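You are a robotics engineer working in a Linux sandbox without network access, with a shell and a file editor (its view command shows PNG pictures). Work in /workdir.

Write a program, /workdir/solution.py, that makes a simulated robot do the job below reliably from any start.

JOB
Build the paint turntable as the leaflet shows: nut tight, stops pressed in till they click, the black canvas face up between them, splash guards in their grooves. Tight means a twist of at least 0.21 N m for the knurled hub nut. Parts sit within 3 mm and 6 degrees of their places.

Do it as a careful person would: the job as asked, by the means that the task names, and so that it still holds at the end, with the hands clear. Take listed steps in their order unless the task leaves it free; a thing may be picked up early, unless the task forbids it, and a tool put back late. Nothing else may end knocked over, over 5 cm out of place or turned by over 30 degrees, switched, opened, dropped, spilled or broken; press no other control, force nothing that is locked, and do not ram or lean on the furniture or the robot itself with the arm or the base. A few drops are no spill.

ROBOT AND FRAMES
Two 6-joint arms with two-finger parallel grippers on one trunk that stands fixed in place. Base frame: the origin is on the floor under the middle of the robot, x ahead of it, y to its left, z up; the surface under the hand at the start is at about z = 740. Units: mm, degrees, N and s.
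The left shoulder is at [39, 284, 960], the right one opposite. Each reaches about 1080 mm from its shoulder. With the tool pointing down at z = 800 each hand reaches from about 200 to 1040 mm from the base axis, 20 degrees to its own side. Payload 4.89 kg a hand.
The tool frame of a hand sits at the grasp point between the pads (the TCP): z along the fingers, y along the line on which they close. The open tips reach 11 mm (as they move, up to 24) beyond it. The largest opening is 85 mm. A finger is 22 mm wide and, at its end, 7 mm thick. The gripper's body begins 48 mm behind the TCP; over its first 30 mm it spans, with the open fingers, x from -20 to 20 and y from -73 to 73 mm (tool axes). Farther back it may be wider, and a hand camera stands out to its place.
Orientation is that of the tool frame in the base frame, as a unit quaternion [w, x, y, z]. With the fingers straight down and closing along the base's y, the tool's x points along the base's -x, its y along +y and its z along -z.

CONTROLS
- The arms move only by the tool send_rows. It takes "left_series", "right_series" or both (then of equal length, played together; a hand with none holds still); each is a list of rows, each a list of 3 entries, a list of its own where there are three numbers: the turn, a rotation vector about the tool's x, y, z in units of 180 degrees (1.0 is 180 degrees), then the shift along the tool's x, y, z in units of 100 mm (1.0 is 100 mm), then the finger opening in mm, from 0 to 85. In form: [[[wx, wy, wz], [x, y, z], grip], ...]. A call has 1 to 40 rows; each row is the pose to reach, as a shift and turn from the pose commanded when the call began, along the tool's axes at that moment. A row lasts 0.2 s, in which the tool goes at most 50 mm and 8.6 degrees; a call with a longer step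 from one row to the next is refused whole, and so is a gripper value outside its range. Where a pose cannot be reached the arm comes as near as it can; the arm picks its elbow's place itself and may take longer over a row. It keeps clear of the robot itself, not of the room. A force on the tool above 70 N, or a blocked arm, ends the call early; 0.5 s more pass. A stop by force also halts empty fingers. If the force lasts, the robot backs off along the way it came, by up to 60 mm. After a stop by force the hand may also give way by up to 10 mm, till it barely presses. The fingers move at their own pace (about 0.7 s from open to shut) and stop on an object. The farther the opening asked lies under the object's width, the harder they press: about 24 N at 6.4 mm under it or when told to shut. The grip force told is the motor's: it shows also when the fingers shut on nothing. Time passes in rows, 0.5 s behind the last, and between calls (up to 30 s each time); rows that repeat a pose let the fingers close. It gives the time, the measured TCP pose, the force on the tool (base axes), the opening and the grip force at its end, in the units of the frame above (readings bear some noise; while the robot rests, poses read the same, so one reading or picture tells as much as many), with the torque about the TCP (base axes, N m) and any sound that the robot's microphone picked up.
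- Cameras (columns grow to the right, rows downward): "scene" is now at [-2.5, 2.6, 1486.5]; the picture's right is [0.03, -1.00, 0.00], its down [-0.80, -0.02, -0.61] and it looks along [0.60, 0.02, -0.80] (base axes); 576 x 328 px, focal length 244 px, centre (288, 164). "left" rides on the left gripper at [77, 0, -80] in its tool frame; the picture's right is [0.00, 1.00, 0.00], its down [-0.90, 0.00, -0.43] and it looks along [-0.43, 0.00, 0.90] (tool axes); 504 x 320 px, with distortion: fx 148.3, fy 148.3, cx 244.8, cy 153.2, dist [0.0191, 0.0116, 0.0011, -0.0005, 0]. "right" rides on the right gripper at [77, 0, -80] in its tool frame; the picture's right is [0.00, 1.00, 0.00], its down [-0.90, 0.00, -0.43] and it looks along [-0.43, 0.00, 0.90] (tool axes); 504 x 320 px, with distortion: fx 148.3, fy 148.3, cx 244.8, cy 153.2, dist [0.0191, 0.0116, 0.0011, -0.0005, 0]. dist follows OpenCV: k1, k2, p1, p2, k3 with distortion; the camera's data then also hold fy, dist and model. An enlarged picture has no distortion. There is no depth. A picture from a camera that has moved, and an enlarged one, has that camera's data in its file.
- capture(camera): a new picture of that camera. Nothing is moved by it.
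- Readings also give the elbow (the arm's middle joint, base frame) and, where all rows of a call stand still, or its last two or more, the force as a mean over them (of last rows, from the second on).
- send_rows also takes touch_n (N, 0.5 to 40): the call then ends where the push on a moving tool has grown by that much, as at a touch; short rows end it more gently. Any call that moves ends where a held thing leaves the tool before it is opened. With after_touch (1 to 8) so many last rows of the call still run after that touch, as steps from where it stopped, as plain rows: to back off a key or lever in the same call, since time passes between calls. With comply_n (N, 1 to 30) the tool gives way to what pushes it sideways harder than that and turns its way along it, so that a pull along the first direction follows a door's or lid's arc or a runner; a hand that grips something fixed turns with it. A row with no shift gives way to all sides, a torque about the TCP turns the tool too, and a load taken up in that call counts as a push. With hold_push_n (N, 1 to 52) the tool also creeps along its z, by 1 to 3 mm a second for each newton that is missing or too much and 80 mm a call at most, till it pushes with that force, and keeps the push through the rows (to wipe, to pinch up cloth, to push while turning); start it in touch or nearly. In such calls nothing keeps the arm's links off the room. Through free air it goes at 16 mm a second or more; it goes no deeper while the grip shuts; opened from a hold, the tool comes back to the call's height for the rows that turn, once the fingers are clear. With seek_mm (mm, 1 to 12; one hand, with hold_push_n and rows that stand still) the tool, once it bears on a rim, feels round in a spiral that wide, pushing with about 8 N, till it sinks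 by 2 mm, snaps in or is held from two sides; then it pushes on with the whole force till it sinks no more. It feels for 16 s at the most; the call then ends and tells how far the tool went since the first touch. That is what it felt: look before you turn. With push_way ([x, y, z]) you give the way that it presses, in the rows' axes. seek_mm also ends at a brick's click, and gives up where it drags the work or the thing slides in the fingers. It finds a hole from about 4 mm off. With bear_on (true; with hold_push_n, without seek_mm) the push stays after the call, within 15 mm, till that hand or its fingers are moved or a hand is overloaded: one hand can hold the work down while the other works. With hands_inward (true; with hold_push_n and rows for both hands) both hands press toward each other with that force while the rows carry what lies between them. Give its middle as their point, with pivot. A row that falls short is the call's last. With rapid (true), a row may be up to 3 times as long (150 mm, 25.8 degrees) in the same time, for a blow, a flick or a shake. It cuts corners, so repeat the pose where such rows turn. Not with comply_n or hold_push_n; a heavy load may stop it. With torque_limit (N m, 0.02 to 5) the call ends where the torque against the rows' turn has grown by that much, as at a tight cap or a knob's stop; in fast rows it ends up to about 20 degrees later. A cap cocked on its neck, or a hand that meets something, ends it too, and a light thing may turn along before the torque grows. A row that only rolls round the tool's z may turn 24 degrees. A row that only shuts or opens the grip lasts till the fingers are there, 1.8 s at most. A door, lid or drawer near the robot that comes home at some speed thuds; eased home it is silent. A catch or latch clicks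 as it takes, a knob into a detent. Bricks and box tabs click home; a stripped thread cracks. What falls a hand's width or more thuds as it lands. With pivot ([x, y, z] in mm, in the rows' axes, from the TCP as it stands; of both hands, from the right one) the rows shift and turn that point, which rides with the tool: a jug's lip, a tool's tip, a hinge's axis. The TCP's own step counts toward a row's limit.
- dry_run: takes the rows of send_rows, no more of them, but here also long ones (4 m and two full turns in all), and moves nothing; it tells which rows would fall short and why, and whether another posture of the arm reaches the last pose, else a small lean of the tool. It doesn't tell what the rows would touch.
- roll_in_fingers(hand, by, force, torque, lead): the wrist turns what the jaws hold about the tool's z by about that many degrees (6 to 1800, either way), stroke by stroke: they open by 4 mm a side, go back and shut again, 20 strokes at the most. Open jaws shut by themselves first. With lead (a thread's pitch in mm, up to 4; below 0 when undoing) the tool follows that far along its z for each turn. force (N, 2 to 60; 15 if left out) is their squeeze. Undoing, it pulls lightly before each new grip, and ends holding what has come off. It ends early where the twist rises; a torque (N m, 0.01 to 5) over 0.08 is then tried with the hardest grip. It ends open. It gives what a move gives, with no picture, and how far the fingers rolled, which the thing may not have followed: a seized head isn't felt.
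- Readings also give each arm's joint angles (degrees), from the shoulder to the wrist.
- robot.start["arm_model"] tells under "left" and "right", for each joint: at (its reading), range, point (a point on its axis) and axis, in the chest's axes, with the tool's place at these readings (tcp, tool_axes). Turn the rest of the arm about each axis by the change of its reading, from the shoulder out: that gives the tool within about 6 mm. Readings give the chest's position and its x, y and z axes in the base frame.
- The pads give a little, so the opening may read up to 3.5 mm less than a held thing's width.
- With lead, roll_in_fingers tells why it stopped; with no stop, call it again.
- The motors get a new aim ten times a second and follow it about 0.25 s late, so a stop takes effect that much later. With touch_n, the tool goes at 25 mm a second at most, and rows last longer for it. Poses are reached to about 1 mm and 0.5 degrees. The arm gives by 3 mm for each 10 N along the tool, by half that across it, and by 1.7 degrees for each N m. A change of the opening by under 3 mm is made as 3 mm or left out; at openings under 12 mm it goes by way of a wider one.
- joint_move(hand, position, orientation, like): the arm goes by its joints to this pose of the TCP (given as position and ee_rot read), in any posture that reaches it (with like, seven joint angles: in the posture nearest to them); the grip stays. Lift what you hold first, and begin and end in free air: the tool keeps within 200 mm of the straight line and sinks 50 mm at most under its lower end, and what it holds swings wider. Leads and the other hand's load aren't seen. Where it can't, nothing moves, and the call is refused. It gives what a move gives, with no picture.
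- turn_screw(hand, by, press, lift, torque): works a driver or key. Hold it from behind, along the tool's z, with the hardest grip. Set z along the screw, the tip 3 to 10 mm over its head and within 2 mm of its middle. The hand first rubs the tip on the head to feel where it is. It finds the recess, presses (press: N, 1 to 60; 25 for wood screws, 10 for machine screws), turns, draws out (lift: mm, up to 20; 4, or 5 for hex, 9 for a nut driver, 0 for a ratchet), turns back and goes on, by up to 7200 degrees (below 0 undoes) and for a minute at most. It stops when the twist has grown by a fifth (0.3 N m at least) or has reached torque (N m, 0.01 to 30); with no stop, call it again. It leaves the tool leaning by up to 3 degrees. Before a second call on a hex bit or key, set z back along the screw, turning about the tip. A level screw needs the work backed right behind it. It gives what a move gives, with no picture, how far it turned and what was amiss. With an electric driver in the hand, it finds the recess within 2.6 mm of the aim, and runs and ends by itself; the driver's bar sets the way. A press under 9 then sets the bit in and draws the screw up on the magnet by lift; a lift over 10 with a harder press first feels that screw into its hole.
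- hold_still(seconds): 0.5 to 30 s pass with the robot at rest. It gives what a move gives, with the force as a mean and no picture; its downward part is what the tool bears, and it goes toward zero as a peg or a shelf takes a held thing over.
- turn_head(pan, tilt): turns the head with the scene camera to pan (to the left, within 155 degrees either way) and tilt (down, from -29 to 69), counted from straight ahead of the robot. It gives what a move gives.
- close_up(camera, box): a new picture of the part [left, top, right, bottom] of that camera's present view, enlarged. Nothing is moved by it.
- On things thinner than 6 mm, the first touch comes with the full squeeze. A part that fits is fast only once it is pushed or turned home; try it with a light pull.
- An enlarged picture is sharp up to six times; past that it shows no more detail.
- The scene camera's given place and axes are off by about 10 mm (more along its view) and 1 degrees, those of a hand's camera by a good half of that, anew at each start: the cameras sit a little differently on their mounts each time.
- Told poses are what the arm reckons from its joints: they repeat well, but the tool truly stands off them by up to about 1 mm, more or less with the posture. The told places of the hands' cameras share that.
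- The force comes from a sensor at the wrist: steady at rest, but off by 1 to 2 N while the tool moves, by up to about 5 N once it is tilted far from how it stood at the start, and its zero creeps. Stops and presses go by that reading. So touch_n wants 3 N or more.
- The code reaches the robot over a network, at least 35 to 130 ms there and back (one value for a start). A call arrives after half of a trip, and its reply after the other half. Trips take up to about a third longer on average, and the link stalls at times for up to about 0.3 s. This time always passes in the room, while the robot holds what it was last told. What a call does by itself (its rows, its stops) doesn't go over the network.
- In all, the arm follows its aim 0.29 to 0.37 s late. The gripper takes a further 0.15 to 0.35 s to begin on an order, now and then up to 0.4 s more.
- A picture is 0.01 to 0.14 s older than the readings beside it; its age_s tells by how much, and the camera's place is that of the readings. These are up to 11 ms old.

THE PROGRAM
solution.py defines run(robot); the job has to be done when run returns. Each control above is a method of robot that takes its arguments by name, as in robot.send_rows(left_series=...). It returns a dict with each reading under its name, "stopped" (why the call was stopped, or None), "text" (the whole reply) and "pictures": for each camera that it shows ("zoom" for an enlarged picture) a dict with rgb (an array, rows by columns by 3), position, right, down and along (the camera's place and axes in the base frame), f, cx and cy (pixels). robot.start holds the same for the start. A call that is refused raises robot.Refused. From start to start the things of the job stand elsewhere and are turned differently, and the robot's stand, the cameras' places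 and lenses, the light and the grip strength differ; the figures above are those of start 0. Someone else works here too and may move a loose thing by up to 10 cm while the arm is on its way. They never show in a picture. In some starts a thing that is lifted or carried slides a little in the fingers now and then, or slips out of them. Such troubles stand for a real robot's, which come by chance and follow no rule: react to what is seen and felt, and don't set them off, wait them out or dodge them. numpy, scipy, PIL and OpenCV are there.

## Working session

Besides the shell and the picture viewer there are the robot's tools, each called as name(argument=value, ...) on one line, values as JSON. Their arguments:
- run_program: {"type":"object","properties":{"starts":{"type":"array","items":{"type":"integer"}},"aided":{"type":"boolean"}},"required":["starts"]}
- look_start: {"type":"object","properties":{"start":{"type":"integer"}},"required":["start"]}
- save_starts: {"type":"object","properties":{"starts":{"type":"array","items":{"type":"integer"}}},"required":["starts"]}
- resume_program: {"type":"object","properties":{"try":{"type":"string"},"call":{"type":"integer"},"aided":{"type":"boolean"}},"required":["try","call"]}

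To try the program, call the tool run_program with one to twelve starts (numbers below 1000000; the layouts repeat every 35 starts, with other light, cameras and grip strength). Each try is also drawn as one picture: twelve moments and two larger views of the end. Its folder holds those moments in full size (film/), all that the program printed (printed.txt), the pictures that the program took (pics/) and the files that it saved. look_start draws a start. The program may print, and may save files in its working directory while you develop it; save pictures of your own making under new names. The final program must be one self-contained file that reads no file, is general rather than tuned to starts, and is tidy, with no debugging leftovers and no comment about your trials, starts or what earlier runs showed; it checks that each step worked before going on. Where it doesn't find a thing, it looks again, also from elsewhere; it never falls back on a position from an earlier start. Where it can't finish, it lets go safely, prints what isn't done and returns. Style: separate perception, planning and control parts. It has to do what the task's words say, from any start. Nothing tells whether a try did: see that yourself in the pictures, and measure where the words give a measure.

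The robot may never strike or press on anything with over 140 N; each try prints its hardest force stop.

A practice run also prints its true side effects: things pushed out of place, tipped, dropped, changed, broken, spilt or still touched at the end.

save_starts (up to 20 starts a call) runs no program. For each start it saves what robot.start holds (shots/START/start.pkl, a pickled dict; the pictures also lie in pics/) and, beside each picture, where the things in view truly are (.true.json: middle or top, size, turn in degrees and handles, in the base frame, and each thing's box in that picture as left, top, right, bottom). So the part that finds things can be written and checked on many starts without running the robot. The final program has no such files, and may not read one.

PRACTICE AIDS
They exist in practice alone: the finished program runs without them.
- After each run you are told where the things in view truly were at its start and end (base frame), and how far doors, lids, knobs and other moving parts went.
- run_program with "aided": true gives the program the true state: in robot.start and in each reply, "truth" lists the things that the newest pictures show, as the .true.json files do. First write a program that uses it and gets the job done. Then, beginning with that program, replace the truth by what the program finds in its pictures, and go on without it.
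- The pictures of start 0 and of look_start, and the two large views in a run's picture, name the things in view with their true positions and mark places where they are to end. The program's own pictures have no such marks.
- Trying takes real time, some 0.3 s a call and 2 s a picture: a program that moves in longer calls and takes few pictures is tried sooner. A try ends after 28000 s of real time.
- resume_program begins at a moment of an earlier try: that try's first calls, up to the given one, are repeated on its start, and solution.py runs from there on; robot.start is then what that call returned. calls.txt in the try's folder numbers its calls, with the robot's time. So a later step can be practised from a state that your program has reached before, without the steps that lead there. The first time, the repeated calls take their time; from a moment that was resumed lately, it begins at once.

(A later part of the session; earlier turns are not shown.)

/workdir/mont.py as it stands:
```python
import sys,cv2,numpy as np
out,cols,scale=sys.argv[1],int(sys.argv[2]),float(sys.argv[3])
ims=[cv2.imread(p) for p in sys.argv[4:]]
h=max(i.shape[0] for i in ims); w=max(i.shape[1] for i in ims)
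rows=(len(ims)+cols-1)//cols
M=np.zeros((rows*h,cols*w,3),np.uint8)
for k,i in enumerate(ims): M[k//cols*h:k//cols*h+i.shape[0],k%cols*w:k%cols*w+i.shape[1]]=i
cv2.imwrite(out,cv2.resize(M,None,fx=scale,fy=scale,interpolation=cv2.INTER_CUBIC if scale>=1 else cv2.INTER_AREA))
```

run_program(starts=[0,1,5,8,9,12,15,17,42,45], aided=true)

```text
start 0: the program ran to its end; ended at 53 s after 39 calls; force stops 0; side effects: none; picture: runs/021_start0/film.png
truly, at the start (base frame, mm): turntable base middle [713.0, 12.0, 783.0], turned -93.0 degrees; wide washer middle [891.0, 71.0, 759.0], turned 180.0 degrees; wide washer middle [891.0, -1.0, 759.0], turned 180.0 degrees; thrust bearing middle [408.0, -18.0, 745.0], turned -27.0 degrees; turntable hub middle [505.0, -17.0, 768.0], turned -53.0 degrees; orange cross arm middle [1055.0, -126.0, 747.0], turned 167.0 degrees; green cross arm middle [961.0, -212.0, 747.0], turned -174.0 degrees; black primed canvas middle [1025.0, 20.0, 789.0], turned 180.0 degrees; splash guard middle [410.0, -103.0, 793.0], turned 180.0 degrees; splash guard middle [410.0, -138.0, 793.0], turned 180.0 degrees; splash guard middle [410.0, -173.0, 793.0], turned 180.0 degrees; splash guard middle [410.0, -208.0, 793.0], turned 180.0 degrees; knurled hub nut middle [324.0, -12.0, 747.0], turned -167.0 degrees; canvas stop middle [496.0, 85.0, 761.0], turned 180.0 degrees; canvas stop middle [442.0, 85.0, 761.0], turned 180.0 degrees; canvas stop middle [388.0, 85.0, 761.0], turned 180.0 degrees
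truly, at the end (base frame, mm): turntable base middle [713.0, 12.0, 783.0], turned -93.0 degrees; wide washer middle [891.0, 71.0, 759.0], turned 180.0 degrees; wide washer middle [891.0, -1.0, 759.0], turned 180.0 degrees; thrust bearing middle [408.0, -18.0, 745.0], turned -27.0 degrees; turntable hub middle [505.0, -17.0, 768.0], turned -53.0 degrees; orange cross arm middle [1055.0, -126.0, 747.0], turned 167.0 degrees; green cross arm middle [961.0, -212.0, 747.0], turned -174.0 degrees; black primed canvas middle [1025.0, 20.0, 789.0], turned 180.0 degrees; splash guard middle [410.0, -103.0, 793.0], turned 180.0 degrees; splash guard middle [410.0, -138.0, 793.0], turned 180.0 degrees; splash guard middle [410.0, -173.0, 793.0], turned 180.0 degrees; splash guard middle [410.0, -208.0, 793.0], turned 180.0 degrees; knurled hub nut middle [324.0, -12.0, 747.0], turned -167.0 degrees; canvas stop middle [496.0, 85.0, 761.0], turned 180.0 degrees; canvas stop middle [442.0, 85.0, 761.0], turned 180.0 degrees; canvas stop middle [388.0, 85.0, 761.0], turned 180.0 degrees
   22  l [709.7   3.  865.9] w 85.0 gf 0.2 F [ 0.2 -0.3  0. ] T [0.05 0.04 0.01] 
   25  l [722.4   9.2 864.9] w 85.0 gf 0.1 F [-0.8 -0.2 -0.6] T [ 0.02 -0.12  0.01] 
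   28  l [716.4  21.7 865.3] w 85.0 gf 0.1 F [ 0.2 -0.6 -0.1] T [0.09 0.03 0.  ] 
   44  r [709.7   2.7 865.1] w 85.0 gf 0.0 F [-0.3  0.4  0.5] T [-0.05 -0.04  0.02] 
   48  r [722.2   8.8 865.1] w 85.0 gf 0.2 F [-0.6 -0.2  0.3] T [ 0.02 -0.09  0.  ] 
   51  r [716.7  21.6 865.5] w 85.0 gf 0.1 F [ 0.1 -0.3 -0.1] T [ 0.05 -0.01  0.  ]

start 1: the program ran to its end; ended at 64 s after 49 calls; force stops 0; side effects: none; picture: runs/021_start1/film.png
truly, at the start (base frame, mm): turntable base middle [701.0, -146.0, 783.0], turned -92.0 degrees; wide washer middle [891.0, 21.0, 759.0], turned 180.0 degrees; thrust bearing middle [760.0, 56.0, 745.0], turned -37.0 degrees; turntable hub middle [501.0, -90.0, 768.0], turned -158.0 degrees; orange cross arm middle [1023.0, -172.0, 747.0], turned -145.0 degrees; green cross arm middle [1001.0, -271.0, 747.0], turned -1.0 degrees; black primed canvas middle [1025.0, -30.0, 789.0], turned -180.0 degrees; splash guard middle [410.0, -153.0, 793.0], turned -180.0 degrees; splash guard middle [410.0, -187.0, 793.0], turned -180.0 degrees; splash guard middle [410.0, -223.0, 793.0], turned -180.0 degrees; splash guard middle [410.0, -257.0, 793.0], turned -180.0 degrees; knurled hub nut middle [366.0, -88.0, 747.0], turned 147.0 degrees; canvas stop middle [496.0, 35.0, 761.0], turned -180.0 degrees; canvas stop middle [442.0, 35.0, 761.0], turned -180.0 degrees; canvas stop middle [388.0, 35.0, 761.0], turned -180.0 degrees; canvas stop middle [334.0, 35.0, 761.0], turned -180.0 degrees
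truly, at the end (base frame, mm): turntable base middle [701.0, -146.0, 783.0], turned -92.0 degrees; wide washer middle [891.0, 21.0, 759.0], turned 180.0 degrees; wide washer middle [891.0, -51.0, 759.0], turned 180.0 degrees; thrust bearing middle [760.0, 56.0, 745.0], turned -37.0 degrees; turntable hub middle [501.0, -90.0, 768.0], turned -158.0 degrees; orange cross arm middle [1023.0, -172.0, 747.0], turned -145.0 degrees; green cross arm middle [1001.0, -271.0, 747.0], turned -1.0 degrees; black primed canvas middle [1025.0, -30.0, 789.0], turned -180.0 degrees; splash guard middle [410.0, -153.0, 793.0], turned -180.0 degrees; splash guard middle [410.0, -187.0, 793.0], turned -180.0 degrees; splash guard middle [410.0, -223.0, 793.0], turned -180.0 degrees; splash guard middle [410.0, -257.0, 793.0], turned -180.0 degrees; knurled hub nut middle [366.0, -88.0, 747.0], turned 147.0 degrees; canvas stop middle [496.0, 35.0, 761.0], turned -180.0 degrees; canvas stop middle [442.0, 35.0, 761.0], turned -180.0 degrees; canvas stop middle [388.0, 35.0, 761.0], turned -180.0 degrees
   29  l [ 697.2 -154.9  864.5] w 85.3 gf 0.0 F [-0.3  0.4  0.1] T [-0.05 -0.03 -0.01] 
   33  l [ 710.5 -149.6  864.7] w 85.3 gf 0.0 F [ 0.  -0.2 -0.1] T [ 0.03  0.   -0.02] 
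   36  l [ 704.6 -136.8  865.2] w 85.3 gf 0.1 F [-0.1  0.1  0.1] T [ 0.01 -0.02  0.01] 
   55  r [ 697.8 -155.7  865.8] w 85.3 gf 0.1 F [-0.1 -0.5  0.1] T [ 0.07 -0.04  0.01] 
   58  r [ 710.4 -149.5  865.2] w 85.3 gf 0.1 F [-0.1  0.2 -0.1] T [-0.04 -0.01 -0.02] 
   61  r [ 704.3 -136.4  865.3] w 85.3 gf 0.1 F [ 0.  -0.2  0.1] T [ 0.04 -0.01  0.  ]

start 5: the program ran to its end; ended at 61 s after 45 calls; force stops 0; side effects: none; picture: runs/021_start5/film.png
truly, at the start (base frame, mm): turntable base middle [705.0, -110.0, 783.0], turned -180.0 degrees; wide washer middle [891.0, 21.0, 759.0], turned 180.0 degrees; wide washer middle [891.0, -51.0, 759.0], turned 180.0 degrees; thrust bearing middle [402.0, -51.0, 745.0], turned 101.0 degrees; turntable hub middle [513.0, -73.0, 768.0], turned -105.0 degrees; orange cross arm middle [988.0, 77.0, 747.0], turned -178.0 degrees; green cross arm middle [1029.0, -166.0, 747.0], turned 9.0 degrees; black primed canvas middle [1025.0, -30.0, 789.0], turned -180.0 degrees; splash guard middle [410.0, -153.0, 793.0], turned -180.0 degrees; splash guard middle [410.0, -187.0, 793.0], turned -180.0 degrees; splash guard middle [410.0, -223.0, 793.0], turned -180.0 degrees; splash guard middle [410.0, -257.0, 793.0], turned -180.0 degrees; knurled hub nut middle [285.0, -66.0, 747.0], turned -172.0 degrees; canvas stop middle [496.0, 35.0, 761.0], turned -180.0 degrees; canvas stop middle [442.0, 35.0, 761.0], turned -180.0 degrees; canvas stop middle [388.0, 35.0, 761.0], turned -180.0 degrees
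truly, at the end (base frame, mm): turntable base middle [705.0, -110.0, 783.0], turned -180.0 degrees; wide washer middle [891.0, 21.0, 759.0], turned 180.0 degrees; wide washer middle [891.0, -51.0, 759.0], turned 180.0 degrees; thrust bearing middle [402.0, -51.0, 745.0], turned 101.0 degrees; turntable hub middle [513.0, -73.0, 768.0], turned -105.0 degrees; orange cross arm middle [988.0, 77.0, 747.0], turned -178.0 degrees; green cross arm middle [1029.0, -166.0, 747.0], turned 9.0 degrees; black primed canvas middle [1025.0, -30.0, 789.0], turned -180.0 degrees; splash guard middle [410.0, -153.0, 793.0], turned -180.0 degrees; splash guard middle [410.0, -187.0, 793.0], turned -180.0 degrees; splash guard middle [410.0, -223.0, 793.0], turned -180.0 degrees; splash guard middle [410.0, -257.0, 793.0], turned -180.0 degrees; knurled hub nut middle [285.0, -66.0, 747.0], turned -172.0 degrees; canvas stop middle [496.0, 35.0, 761.0], turned -180.0 degrees; canvas stop middle [442.0, 35.0, 761.0], turned -180.0 degrees; canvas stop middle [388.0, 35.0, 761.0], turned -180.0 degrees
   25  l [ 701.6 -119.7  865.7] w 85.1 gf 0.0 F [ 0.2 -0.1  0.6] T [ 0.02  0.01 -0.01] 
   28  l [ 714.6 -113.6  865.3] w 85.1 gf 0.1 F [-0.6 -0.5  0.1] T [ 0.07 -0.1   0.  ] 
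   31  l [ 709.  -101.   865.4] w 85.1 gf 0.0 F [ 0.5 -0.5 -0.2] T [0.06 0.05 0.01] 
   53  r [ 701.6 -119.   865.4] w 85.1 gf 0.1 F [0.1 0.  0.2] T [0.   0.02 0.01] 
   56  r [ 714.4 -113.7  865.3] w 85.1 gf 0.0 F [-0.3  0.3 -0.3] T [-0.06 -0.04  0.  ] 
   59  r [ 708.6 -100.1  865.3] w 85.1 gf 0.1 F [ 0.4 -0.4  0.3] T [0.05 0.05 0.01]

start 8: the program ran to its end; ended at 58 s after 44 calls; force stops 0; side effects: none; picture: runs/021_start8/film.png
truly, at the start (base frame, mm): turntable base middle [655.0, -10.0, 783.0], turned -180.0 degrees; wide washer middle [841.0, 121.0, 759.0], turned 180.0 degrees; wide washer middle [841.0, 49.0, 759.0], turned 180.0 degrees; thrust bearing middle [338.0, -231.0, 745.0], turned -34.0 degrees; turntable hub middle [399.0, 63.0, 768.0], turned 95.0 degrees; orange cross arm middle [946.0, -49.0, 747.0], turned -18.0 degrees; green cross arm middle [1045.0, -185.0, 747.0], turned -167.0 degrees; black primed canvas middle [975.0, 70.0, 789.0], turned -180.0 degrees; splash guard middle [360.0, -53.0, 793.0], turned -180.0 degrees; splash guard middle [360.0, -87.0, 793.0], turned -180.0 degrees; splash guard middle [360.0, -123.0, 793.0], turned -180.0 degrees; splash guard middle [360.0, -157.0, 793.0], turned -180.0 degrees; knurled hub nut middle [265.0, 45.0, 747.0], turned -178.0 degrees; canvas stop middle [446.0, 135.0, 761.0], turned -180.0 degrees; canvas stop middle [392.0, 135.0, 761.0], turned -180.0 degrees; canvas stop middle [338.0, 135.0, 761.0], turned -180.0 degrees
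truly, at the end (base frame, mm): turntable base middle [655.0, -10.0, 783.0], turned -180.0 degrees; wide washer middle [841.0, 121.0, 759.0], turned 180.0 degrees; wide washer middle [841.0, 49.0, 759.0], turned 180.0 degrees; thrust bearing middle [338.0, -231.0, 745.0], turned -34.0 degrees; turntable hub middle [399.0, 63.0, 768.0], turned 95.0 degrees; orange cross arm middle [946.0, -49.0, 747.0], turned -18.0 degrees; green cross arm middle [1045.0, -185.0, 747.0], turned -167.0 degrees; black primed canvas middle [975.0, 70.0, 789.0], turned -180.0 degrees; splash guard middle [360.0, -53.0, 793.0], turned -180.0 degrees; splash guard middle [360.0, -87.0, 793.0], turned -180.0 degrees; splash guard middle [360.0, -123.0, 793.0], turned -180.0 degrees; splash guard middle [360.0, -157.0, 793.0], turned -180.0 degrees; knurled hub nut middle [265.0, 45.0, 747.0], turned -178.0 degrees; canvas stop middle [446.0, 135.0, 761.0], turned -180.0 degrees; canvas stop middle [392.0, 135.0, 761.0], turned -180.0 degrees; canvas stop middle [338.0, 135.0, 761.0], turned -180.0 degrees
   27  l [652.2 -20.  865.2] w 85.1 gf 0.1 F [-0.2  1.2  0.2] T [-0.19 -0.06  0.02] 
   30  l [665.3 -13.5 864.6] w 85.1 gf 0.1 F [-0.5  0.2  0.3] T [-0.04 -0.1  -0.01] 
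   33  l [ 6.589e+02 -6.000e-01  8.647e+02] w 85.1 gf 0.1 F [-0.1  0.3  0.3] T [-0.02 -0.03  0.  ] 
   49  r [651.5 -18.8 865.3] w 85.1 gf 0.2 F [0.7 0.3 0.2] T [-0.04  0.08  0.01] 
   52  r [663.8 -12.9 864.9] w 85.1 gf 0.1 F [ 0.2 -0.2 -0.1] T [0.01 0.02 0.01] 
   55  r [ 6.582e+02 -3.000e-01  8.646e+02] w 85.1 gf 0.0 F [ 0.3  0.6 -0.1] T [-0.08  0.02  0.  ]

start 9: the program ran to its end; ended at 62 s after 44 calls; force stops 0; side effects: none; picture: runs/021_start9/film.png
truly, at the start (base frame, mm): turntable base middle [705.0, -110.0, 783.0], turned -180.0 degrees; wide washer middle [891.0, 21.0, 759.0], turned 180.0 degrees; wide washer middle [891.0, -51.0, 759.0], turned 180.0 degrees; thrust bearing middle [439.0, -354.0, 745.0], turned -101.0 degrees; turntable hub middle [444.0, -65.0, 768.0], turned -120.0 degrees; orange cross arm middle [1003.0, -178.0, 747.0], turned 156.0 degrees; green cross arm middle [977.0, -343.0, 747.0], turned 109.0 degrees; black primed canvas middle [1025.0, -30.0, 789.0], turned -180.0 degrees; splash guard middle [410.0, -153.0, 793.0], turned -180.0 degrees; splash guard middle [410.0, -187.0, 793.0], turned -180.0 degrees; splash guard middle [410.0, -223.0, 793.0], turned -180.0 degrees; splash guard middle [410.0, -257.0, 793.0], turned -180.0 degrees; knurled hub nut middle [360.0, -78.0, 747.0], turned -138.0 degrees; canvas stop middle [496.0, 35.0, 761.0], turned -180.0 degrees; canvas stop middle [442.0, 35.0, 761.0], turned -180.0 degrees; canvas stop middle [388.0, 35.0, 761.0], turned -180.0 degrees
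truly, at the end (base frame, mm): turntable base middle [705.0, -110.0, 783.0], turned -180.0 degrees; wide washer middle [891.0, 21.0, 759.0], turned 180.0 degrees; wide washer middle [891.0, -51.0, 759.0], turned 180.0 degrees; thrust bearing middle [439.0, -354.0, 745.0], turned -101.0 degrees; turntable hub middle [444.0, -65.0, 768.0], turned -120.0 degrees; orange cross arm middle [1003.0, -178.0, 747.0], turned 156.0 degrees; green cross arm middle [977.0, -343.0, 747.0], turned 109.0 degrees; black primed canvas middle [1025.0, -30.0, 789.0], turned -180.0 degrees; splash guard middle [410.0, -153.0, 793.0], turned -180.0 degrees; splash guard middle [410.0, -187.0, 793.0], turned -180.0 degrees; splash guard middle [410.0, -223.0, 793.0], turned -180.0 degrees; splash guard middle [410.0, -257.0, 793.0], turned -180.0 degrees; knurled hub nut middle [360.0, -78.0, 747.0], turned -138.0 degrees; canvas stop middle [496.0, 35.0, 761.0], turned -180.0 degrees; canvas stop middle [442.0, 35.0, 761.0], turned -180.0 degrees; canvas stop middle [388.0, 35.0, 761.0], turned -180.0 degrees
   26  l [ 702.2 -119.6  864.9] w 85.0 gf 0.1 F [ 0.  -0.4  0.3] T [0.06 0.   0.  ] 
   30  l [ 714.4 -113.8  864.2] w 85.0 gf 0.2 F [0.  0.1 0.3] T [-0.02  0.01 -0.01] 
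   33  l [ 708.3 -100.8  864.7] w 85.0 gf 0.1 F [ 0.3 -0.1 -0.3] T [ 0.03  0.05 -0.01] 
   52  r [ 701.6 -119.8  864.6] w 85.0 gf 0.2 F [0.2 0.3 0.1] T [-0.03  0.01  0.03] 
   55  r [ 714.5 -113.7  864.8] w 85.0 gf 0.1 F [-0.5 -0.4 -0.2] T [ 0.04 -0.1   0.02] 
   58  r [ 708.7 -100.9  864.3] w 85.0 gf 0.1 F [ 0.   0.1 -0.2] T [ 0.   -0.01  0.02]

start 12: the program ran to its end; ended at 56 s after 40 calls; force stops 0; side effects: none; picture: runs/021_start12/film.png
truly, at the start (base frame, mm): turntable base middle [655.0, 90.0, 783.0], turned -180.0 degrees; wide washer middle [841.0, 221.0, 759.0], turned 180.0 degrees; wide washer middle [841.0, 149.0, 759.0], turned 180.0 degrees; thrust bearing middle [326.0, 138.0, 745.0], turned -166.0 degrees; turntable hub middle [525.0, 271.0, 768.0], turned 179.0 degrees; orange cross arm middle [979.0, 56.0, 747.0], turned 9.0 degrees; green cross arm middle [956.0, -100.0, 747.0], turned -58.0 degrees; black primed canvas middle [975.0, 170.0, 789.0], turned -180.0 degrees; splash guard middle [360.0, 47.0, 793.0], turned -180.0 degrees; splash guard middle [360.0, 13.0, 793.0], turned -180.0 degrees; splash guard middle [360.0, -23.0, 793.0], turned -180.0 degrees; splash guard middle [360.0, -57.0, 793.0], turned -180.0 degrees; knurled hub nut middle [244.0, 125.0, 747.0], turned -119.0 degrees; canvas stop middle [446.0, 235.0, 761.0], turned -180.0 degrees; canvas stop middle [392.0, 235.0, 761.0], turned -180.0 degrees; canvas stop middle [338.0, 235.0, 761.0], turned -180.0 degrees
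truly, at the end (base frame, mm): turntable base middle [655.0, 90.0, 783.0], turned -180.0 degrees; wide washer middle [841.0, 221.0, 759.0], turned 180.0 degrees; wide washer middle [841.0, 149.0, 759.0], turned 180.0 degrees; thrust bearing middle [326.0, 138.0, 745.0], turned -166.0 degrees; turntable hub middle [525.0, 271.0, 768.0], turned 179.0 degrees; orange cross arm middle [979.0, 56.0, 747.0], turned 9.0 degrees; green cross arm middle [956.0, -100.0, 747.0], turned -58.0 degrees; black primed canvas middle [975.0, 170.0, 789.0], turned -180.0 degrees; splash guard middle [360.0, 47.0, 793.0], turned -180.0 degrees; splash guard middle [360.0, 13.0, 793.0], turned -180.0 degrees; splash guard middle [360.0, -23.0, 793.0], turned -180.0 degrees; splash guard middle [360.0, -57.0, 793.0], turned -180.0 degrees; knurled hub nut middle [244.0, 125.0, 747.0], turned -119.0 degrees; canvas stop middle [446.0, 235.0, 761.0], turned -180.0 degrees; canvas stop middle [392.0, 235.0, 761.0], turned -180.0 degrees; canvas stop middle [338.0, 235.0, 761.0], turned -180.0 degrees
   26  l [651.7  80.6 865.3] w 85.2 gf 0.0 F [0.3 0.4 0.2] T [-0.04  0.04  0.01] 
   29  l [664.3  87.1 864.9] w 85.2 gf 0.0 F [0.2 0.2 0. ] T [-0.05  0.03  0.  ] 
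   32  l [658.3  99.3 865.1] w 85.2 gf 0.2 F [ 0.5 -0.2  0. ] T [0.03 0.07 0.01] 
   48  r [651.2  80.8 864.3] w 85.2 gf 0.2 F [-0.2  0.   0.1] T [ 0.   -0.04  0.  ] 
   51  r [663.9  87.1 865. ] w 85.2 gf 0.0 F [-0.4  0.2 -0.3] T [-0.03 -0.05  0.  ] 
   54  r [657.7  99.8 865.1] w 85.2 gf 0.1 F [-0.2  0.1  0.1] T [-0.02 -0.03  0.  ]

start 15: the program ran to its end; ended at 59 s after 44 calls; force stops 0; side effects: none; picture: runs/021_start15/film.png
truly, at the start (base frame, mm): turntable base middle [673.0, 144.0, 783.0], turned 91.0 degrees; wide washer middle [841.0, 221.0, 759.0], turned 180.0 degrees; thrust bearing middle [324.0, -136.0, 745.0], turned -150.0 degrees; turntable hub middle [369.0, 112.0, 768.0], turned 26.0 degrees; orange cross arm middle [966.0, 73.0, 747.0], turned 19.0 degrees; green cross arm middle [960.0, -87.0, 747.0], turned -81.0 degrees; black primed canvas middle [975.0, 170.0, 789.0], turned 180.0 degrees; splash guard middle [360.0, 47.0, 793.0], turned 180.0 degrees; splash guard middle [360.0, 12.0, 793.0], turned 180.0 degrees; splash guard middle [360.0, -23.0, 793.0], turned 180.0 degrees; splash guard middle [360.0, -58.0, 793.0], turned 180.0 degrees; knurled hub nut middle [244.0, 165.0, 747.0], turned 154.0 degrees; canvas stop middle [446.0, 235.0, 761.0], turned 180.0 degrees; canvas stop middle [392.0, 235.0, 761.0], turned 180.0 degrees; canvas stop middle [338.0, 235.0, 761.0], turned 180.0 degrees; canvas stop middle [284.0, 235.0, 761.0], turned 180.0 degrees
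truly, at the end (base frame, mm): turntable base middle [673.0, 144.0, 783.0], turned 91.0 degrees; wide washer middle [841.0, 221.0, 759.0], turned 180.0 degrees; wide washer middle [841.0, 149.0, 759.0], turned 180.0 degrees; thrust bearing middle [324.0, -136.0, 745.0], turned -150.0 degrees; turntable hub middle [369.0, 112.0, 768.0], turned 26.0 degrees; orange cross arm middle [966.0, 73.0, 747.0], turned 19.0 degrees; green cross arm middle [960.0, -87.0, 747.0], turned -81.0 degrees; black primed canvas middle [975.0, 170.0, 789.0], turned 180.0 degrees; splash guard middle [360.0, 47.0, 793.0], turned 180.0 degrees; splash guard middle [360.0, 12.0, 793.0], turned 180.0 degrees; splash guard middle [360.0, -23.0, 793.0], turned 180.0 degrees; splash guard middle [360.0, -58.0, 793.0], turned 180.0 degrees; knurled hub nut middle [244.0, 165.0, 747.0], turned 154.0 degrees; canvas stop middle [446.0, 235.0, 761.0], turned 180.0 degrees; canvas stop middle [392.0, 235.0, 761.0], turned 180.0 degrees; canvas stop middle [338.0, 235.0, 761.0], turned 180.0 degrees
   24  l [669.3 134.4 865. ] w 85.1 gf 0.0 F [0.2 0.  0.4] T [0.01 0.03 0.02] 
   27  l [682.2 140.4 865. ] w 85.1 gf 0.0 F [-0.9 -0.7 -0.3] T [ 0.1  -0.14  0.01] 
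   31  l [675.8 153.6 865.5] w 85.1 gf 0.1 F [-0.2 -0.5 -0.7] T [ 0.08 -0.03  0.02] 
   50  r [669.3 135.  865. ] w 85.1 gf 0.0 F [-0.1  0.3  0.5] T [-0.03 -0.02  0.01] 
   53  r [682.3 140.5 865.1] w 85.1 gf 0.0 F [-0.6 -0.1  0.3] T [ 0.   -0.11  0.  ] 
   56  r [676.1 153.6 865. ] w 85.1 gf 0.0 F [ 0.  -0.3  0. ] T [ 0.02 -0.01  0.  ]

start 17: the program ran to its end; ended at 54 s after 39 calls; force stops 0; side effects: none; picture: runs/021_start17/film.png
truly, at the start (base frame, mm): turntable base middle [655.0, -10.0, 783.0], turned 180.0 degrees; wide washer middle [841.0, 121.0, 759.0], turned 180.0 degrees; wide washer middle [841.0, 49.0, 759.0], turned 180.0 degrees; thrust bearing middle [435.0, 76.0, 745.0], turned 177.0 degrees; turntable hub middle [464.0, 0.0, 768.0], turned 165.0 degrees; orange cross arm middle [992.0, -19.0, 747.0], turned -159.0 degrees; green cross arm middle [1073.0, -174.0, 747.0], turned 172.0 degrees; black primed canvas middle [975.0, 70.0, 789.0], turned 180.0 degrees; splash guard middle [360.0, -53.0, 793.0], turned 180.0 degrees; splash guard middle [360.0, -88.0, 793.0], turned 180.0 degrees; splash guard middle [360.0, -123.0, 793.0], turned 180.0 degrees; splash guard middle [360.0, -158.0, 793.0], turned 180.0 degrees; knurled hub nut middle [320.0, 11.0, 747.0], turned -2.0 degrees; canvas stop middle [446.0, 135.0, 761.0], turned 180.0 degrees; canvas stop middle [392.0, 135.0, 761.0], turned 180.0 degrees; canvas stop middle [338.0, 135.0, 761.0], turned 180.0 degrees
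truly, at the end (base frame, mm): turntable base middle [655.0, -10.0, 783.0], turned 180.0 degrees; wide washer middle [841.0, 121.0, 759.0], turned 180.0 degrees; wide washer middle [841.0, 49.0, 759.0], turned 180.0 degrees; thrust bearing middle [435.0, 76.0, 745.0], turned 177.0 degrees; turntable hub middle [464.0, 0.0, 768.0], turned 165.0 degrees; orange cross arm middle [992.0, -19.0, 747.0], turned -159.0 degrees; green cross arm middle [1073.0, -174.0, 747.0], turned 172.0 degrees; black primed canvas middle [975.0, 70.0, 789.0], turned 180.0 degrees; splash guard middle [360.0, -53.0, 793.0], turned 180.0 degrees; splash guard middle [360.0, -88.0, 793.0], turned 180.0 degrees; splash guard middle [360.0, -123.0, 793.0], turned 180.0 degrees; splash guard middle [360.0, -158.0, 793.0], turned 180.0 degrees; knurled hub nut middle [320.0, 11.0, 747.0], turned -2.0 degrees; canvas stop middle [446.0, 135.0, 761.0], turned 180.0 degrees; canvas stop middle [392.0, 135.0, 761.0], turned 180.0 degrees; canvas stop middle [338.0, 135.0, 761.0], turned 180.0 degrees
   22  l [651.2 -19.3 865.2] w 85.1 gf 0.0 F [ 0.1  0.4 -0.3] T [-0.05 -0.04  0.  ] 
   26  l [664.2 -13.4 865.2] w 85.1 gf 0.0 F [-0.2 -0.1  0.1] T [ 0.02 -0.05  0.  ] 
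   29  l [658.4  -1.  865. ] w 85.1 gf 0.0 F [0.1 0.1 0.1] T [-0.01 -0.02  0.01] 
   45  r [651.2 -19.1 864.8] w 85.1 gf 0.0 F [0.5 0.  0.9] T [0.   0.06 0.01] 
   48  r [664.5 -13.  864.6] w 85.1 gf 0.0 F [-0.7  0.1  0.3] T [-0.02 -0.1   0.02] 
   51  r [ 6.583e+02 -5.000e-01  8.654e+02] w 85.1 gf 0.1 F [ 0.7  0.  -0.3] T [-0.01  0.1   0.02]

start 42: the program ran to its end; ended at 58 s after 42 calls; force stops 0; side effects: none; picture: runs/021_start42/film.png
truly, at the start (base frame, mm): turntable base middle [655.0, -60.0, 783.0], turned 180.0 degrees; wide washer middle [841.0, 71.0, 759.0], turned 180.0 degrees; wide washer middle [841.0, -1.0, 759.0], turned 180.0 degrees; thrust bearing middle [434.0, 156.0, 745.0], turned 138.0 degrees; turntable hub middle [427.0, -26.0, 768.0], turned -80.0 degrees; orange cross arm middle [916.0, -123.0, 747.0], turned 5.0 degrees; green cross arm middle [1027.0, -241.0, 747.0], turned -170.0 degrees; black primed canvas middle [975.0, 20.0, 789.0], turned 180.0 degrees; splash guard middle [360.0, -103.0, 793.0], turned 180.0 degrees; splash guard middle [360.0, -138.0, 793.0], turned 180.0 degrees; splash guard middle [360.0, -173.0, 793.0], turned 180.0 degrees; splash guard middle [360.0, -208.0, 793.0], turned 180.0 degrees; knurled hub nut middle [341.0, 17.0, 747.0], turned 173.0 degrees; canvas stop middle [446.0, 85.0, 761.0], turned 180.0 degrees; canvas stop middle [392.0, 85.0, 761.0], turned 180.0 degrees; canvas stop middle [338.0, 85.0, 761.0], turned 180.0 degrees
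truly, at the end (base frame, mm): turntable base middle [660.0, 22.0, 783.0], turned -180.0 degrees; wide washer middle [841.0, 71.0, 759.0], turned 180.0 degrees; wide washer middle [841.0, -1.0, 759.0], turned 180.0 degrees; thrust bearing middle [434.0, 156.0, 745.0], turned 138.0 degrees; turntable hub middle [427.0, -26.0, 768.0], turned -80.0 degrees; orange cross arm middle [916.0, -123.0, 747.0], turned 5.0 degrees; green cross arm middle [1027.0, -241.0, 747.0], turned -170.0 degrees; black primed canvas middle [975.0, 20.0, 789.0], turned 180.0 degrees; splash guard middle [360.0, -103.0, 793.0], turned 180.0 degrees; splash guard middle [360.0, -138.0, 793.0], turned 180.0 degrees; splash guard middle [360.0, -173.0, 793.0], turned 180.0 degrees; splash guard middle [360.0, -208.0, 793.0], turned 180.0 degrees; knurled hub nut middle [341.0, 17.0, 747.0], turned 173.0 degrees; canvas stop middle [446.0, 85.0, 761.0], turned 180.0 degrees; canvas stop middle [392.0, 85.0, 761.0], turned 180.0 degrees; canvas stop middle [338.0, 85.0, 761.0], turned 180.0 degrees
   24  l [651.2 -69.9 865.1] w 85.3 gf 0.0 F [0.  0.1 0.6] T [ 0.   -0.02  0.02] 
   27  l [664.3 -63.7 864.6] w 85.3 gf 0.0 F [-0.3  0.   0.6] T [ 0.   -0.05  0.  ] 
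   30  l [658.  -51.  864.6] w 85.3 gf 0.2 F [ 0.1 -0.1  0. ] T [0.02 0.   0.  ] 
   49  r [651.2 -69.  865.2] w 85.3 gf 0.1 F [-0.2  0.5  0. ] T [-0.06 -0.04  0.02] 
   52  r [664.1 -63.2 864.9] w 85.3 gf 0.1 F [-0.5  0.5  0.1] T [-0.08 -0.06  0.  ] 
   56  r [658. -50. 865.] w 85.3 gf 0.0 F [ 0.2  0.4 -0.3] T [-0.03  0.01  0.  ]

start 45: the program ran to its end; ended at 60 s after 45 calls; force stops 0; side effects: none; picture: runs/021_start45/film.png
truly, at the start (base frame, mm): turntable base middle [705.0, -110.0, 783.0], turned -180.0 degrees; wide washer middle [891.0, 21.0, 759.0], turned 180.0 degrees; wide washer middle [891.0, -51.0, 759.0], turned 180.0 degrees; thrust bearing middle [616.0, 69.0, 745.0], turned -73.0 degrees; turntable hub middle [449.0, -77.0, 768.0], turned -177.0 degrees; orange cross arm middle [979.0, -178.0, 747.0], turned -27.0 degrees; green cross arm middle [994.0, -264.0, 747.0], turned 0.0 degrees; black primed canvas middle [1025.0, -30.0, 789.0], turned -180.0 degrees; splash guard middle [410.0, -153.0, 793.0], turned -180.0 degrees; splash guard middle [410.0, -187.0, 793.0], turned -180.0 degrees; splash guard middle [410.0, -223.0, 793.0], turned -180.0 degrees; splash guard middle [410.0, -257.0, 793.0], turned -180.0 degrees; knurled hub nut middle [335.0, -66.0, 747.0], turned -142.0 degrees; canvas stop middle [496.0, 35.0, 761.0], turned -180.0 degrees; canvas stop middle [442.0, 35.0, 761.0], turned -180.0 degrees; canvas stop middle [388.0, 35.0, 761.0], turned -180.0 degrees
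truly, at the end (base frame, mm): turntable base middle [705.0, -110.0, 783.0], turned -180.0 degrees; wide washer middle [891.0, 21.0, 759.0], turned 180.0 degrees; wide washer middle [891.0, -51.0, 759.0], turned 180.0 degrees; thrust bearing middle [616.0, 69.0, 745.0], turned -73.0 degrees; turntable hub middle [449.0, -77.0, 768.0], turned -177.0 degrees; orange cross arm middle [979.0, -178.0, 747.0], turned -27.0 degrees; green cross arm middle [994.0, -264.0, 747.0], turned 0.0 degrees; black primed canvas middle [1025.0, -30.0, 789.0], turned -180.0 degrees; splash guard middle [410.0, -153.0, 793.0], turned -180.0 degrees; splash guard middle [410.0, -187.0, 793.0], turned -180.0 degrees; splash guard middle [410.0, -223.0, 793.0], turned -180.0 degrees; splash guard middle [410.0, -257.0, 793.0], turned -180.0 degrees; knurled hub nut middle [335.0, -66.0, 747.0], turned -142.0 degrees; canvas stop middle [496.0, 35.0, 761.0], turned -180.0 degrees; canvas stop middle [442.0, 35.0, 761.0], turned -180.0 degrees; canvas stop middle [388.0, 35.0, 761.0], turned -180.0 degrees
   26  l [ 701.3 -119.   863.8] w 85.2 gf 0.1 F [-0.2 -0.4 -0.1] T [ 0.08 -0.03  0.01] 
   29  l [ 714.2 -113.5  864.2] w 85.2 gf 0.1 F [-0.2 -0.2 -0.8] T [ 0.04 -0.04 -0.01] 
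   33  l [ 708.1 -100.5  864.8] w 85.2 gf 0.1 F [ 0.1 -0.3 -0.4] T [0.06 0.02 0.01] 
   51  r [ 701.6 -119.   865.5] w 85.2 gf 0.1 F [-0.1 -0.4  0.9] T [ 0.04 -0.02  0.02] 
   55  r [ 714.1 -113.3  865.3] w 85.2 gf 0.1 F [ 0.1 -0.7  0.1] T [0.09 0.02 0.  ] 
   58  r [ 708.7 -100.7  865.6] w 85.2 gf 0.0 F [-0.4 -1.   0.5] T [ 0.16 -0.08  0.01]
```

```bash
cd /workdir; P=runs/021_start9/pics; ls $P/*.png | tr '\n' ' '; python3 mont.py v/a.png 3 1.0 $(ls $P/*.png | tail -17 | head -12); python3 mont.py v/b.png 3 1.0 $(for s in 0 1 5 8 12 15 17 42 45; do ls runs/021_start$s/pics/*.png | tail -17 | head -1; done)
```

```text
runs/021_start9/pics/000_left.png runs/021_start9/pics/000_right.png runs/021_start9/pics/000_scene.png runs/021_start9/pics/005_scene.png runs/021_start9/pics/006_zoom.png runs/021_start9/pics/007_zoom.png runs/021_start9/pics/008_zoom.png runs/021_start9/pics/009_zoom.png runs/021_start9/pics/013_zoom.png runs/021_start9/pics/015_zoom.png runs/021_start9/pics/019_zoom.png runs/021_start9/pics/024_zoom.png runs/021_start9/pics/027_zoom.png runs/021_start9/pics/030_zoom.png runs/021_start9/pics/032_zoom.png runs/021_start9/pics/039_zoom.png runs/021_start9/pics/042_zoom.png runs/021_start9/pics/046_zoom.png runs/021_start9/pics/048_zoom.png runs/021_start9/pics/051_zoom.png 
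```

View /workdir/v/a.png

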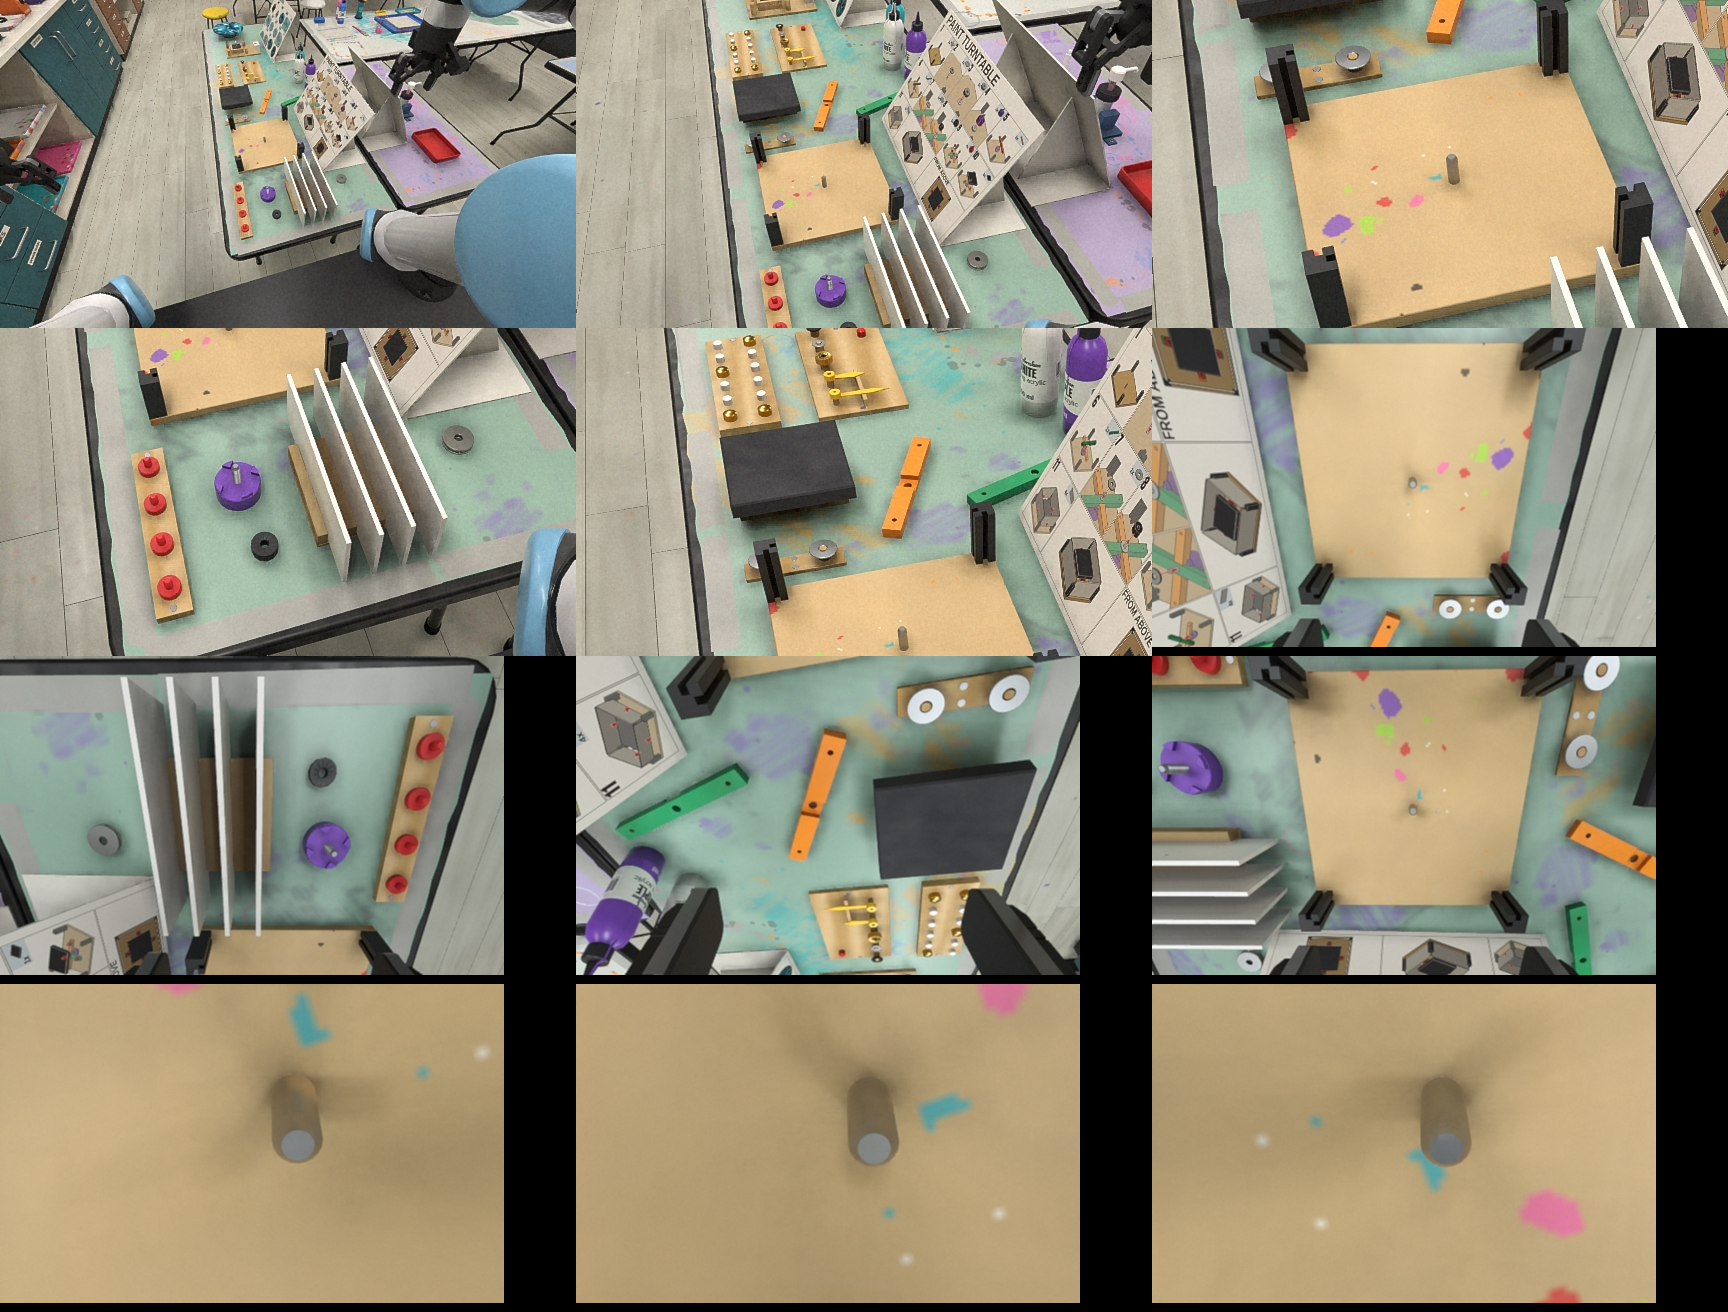

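View /workdir/v/b.png

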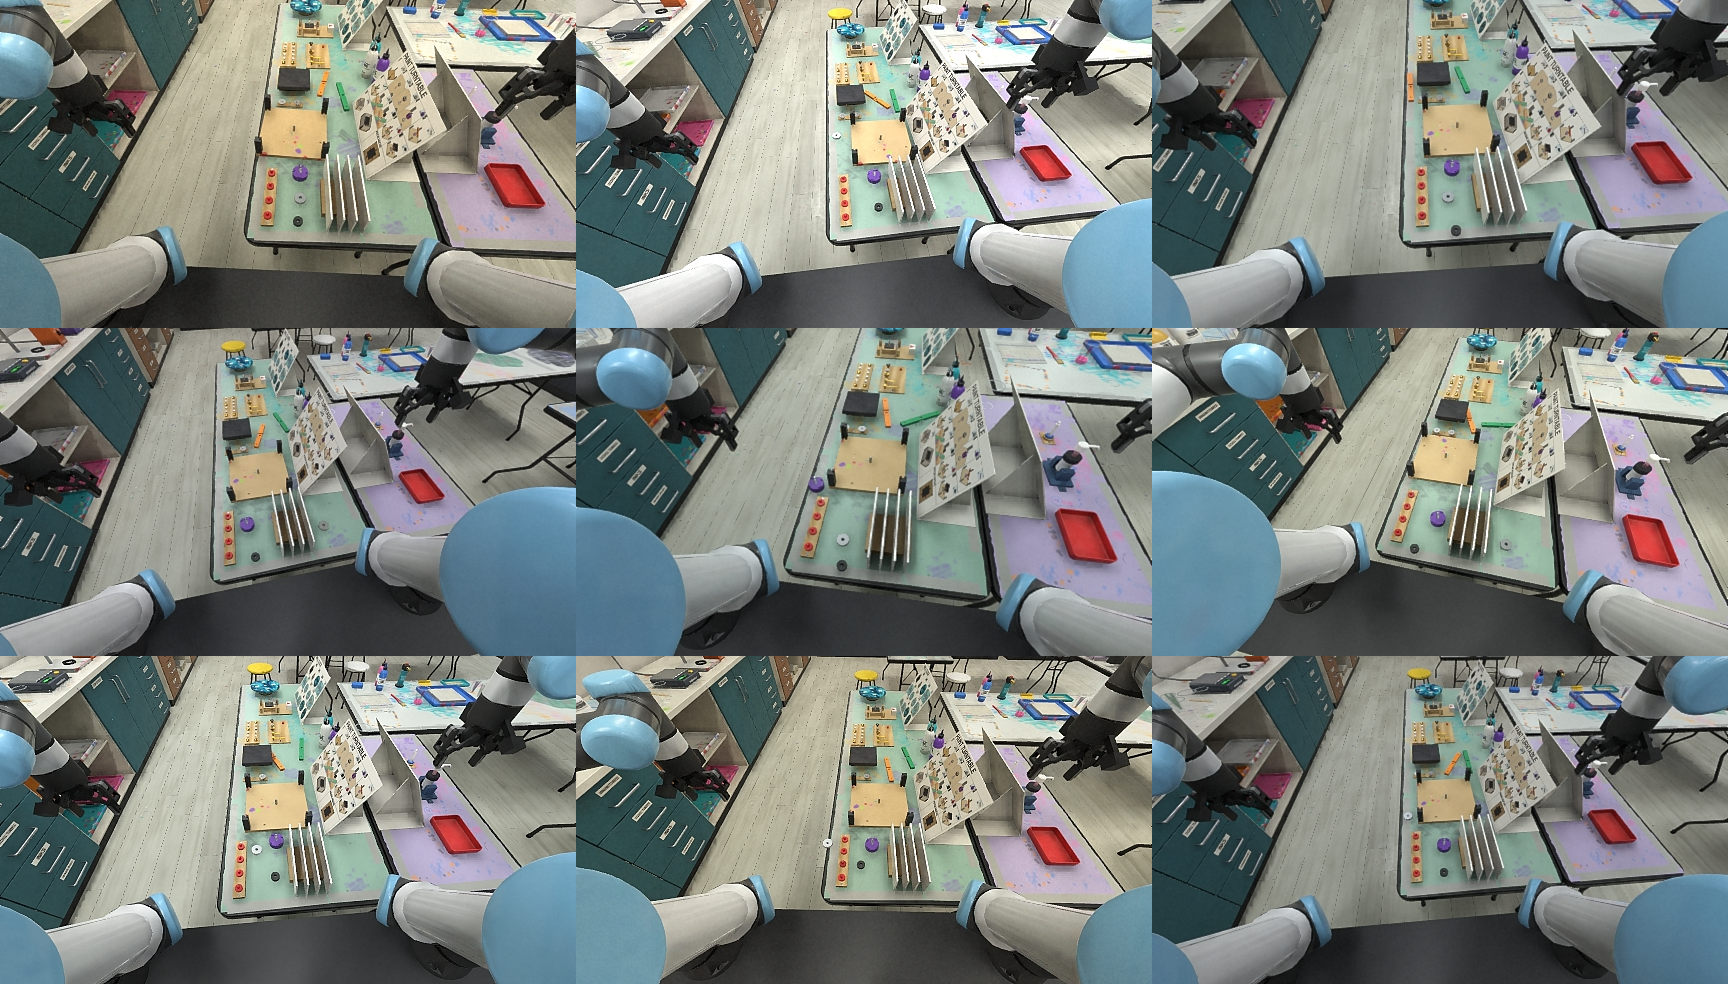

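```bash
cd /workdir && for d in runs/01[3-9]* runs/02*; do echo $d $(stat -c %y $d/solution.py $d/calls.txt $d/film.png | cut -c12-19) $(stat -c %y $(ls $d/pics/*.png | tail -1) | cut -c12-19); done; stat -c %y solution.py; head -30 runs/021_start9/calls.txt | tr '\n' ';'
```

```text
runs/013_start18 11:04:32 00:00:00 00:00:00 00:00:00
runs/014_start18 11:13:35 00:00:00 00:00:00 00:00:00
runs/015_start18 11:30:32 00:00:00 00:00:00 00:00:00
runs/016_start18 11:41:38 00:00:00 00:00:00 00:00:00
runs/017_start18 12:01:24 00:00:00 00:00:00 00:00:00
runs/018_start18 12:28:51 00:00:00 00:00:00 00:00:00
runs/019_start18 12:38:50 00:00:00 00:00:00 00:00:00
runs/020_start18 12:42:20 00:00:00 00:00:00 00:00:00
runs/021_start0 12:53:27 00:00:00 00:00:00 00:00:00
runs/021_start1 12:52:42 00:00:00 00:00:00 00:00:00
runs/021_start12 12:53:27 00:00:00 00:00:00 00:00:00
runs/021_start15 12:52:41 00:00:00 00:00:00 00:00:00
runs/021_start17 12:52:43 00:00:00 00:00:00 00:00:00
runs/021_start42 12:52:42 00:00:00 00:00:00 00:00:00
runs/021_start45 12:53:24 00:00:00 00:00:00 00:00:00
runs/021_start5 12:54:03 00:00:00 00:00:00 00:00:00
runs/021_start8 12:54:09 00:00:00 00:00:00 00:00:00
runs/021_start9 12:53:24 00:00:00 00:00:00 00:00:00
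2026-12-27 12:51:03.779749908 +0000
1 1.4 s send_rows;2 2.8 s send_rows;3 5.9 s send_rows;4 6.0 s capture;5 6.1 s close_up;6 6.2 s close_up;7 6.2 s close_up;8 6.3 s close_up;9 10.9 s send_rows;10 11.8 s send_rows;11 11.9 s close_up;12 14.1 s send_rows;13 14.1 s close_up;14 17.0 s send_rows;15 17.9 s send_rows;16 18.0 s close_up;17 19.6 s send_rows;18 20.5 s send_rows;19 23.7 s send_rows;20 23.8 s close_up;21 25.4 s send_rows;22 26.5 s send_rows;23 26.6 s close_up;24 29.7 s send_rows;25 29.8 s close_up;26 32.9 s send_rows;27 33.0 s close_up;28 34.6 s send_rows;29 38.8 s send_rows;30 42.9 s send_rows;
```

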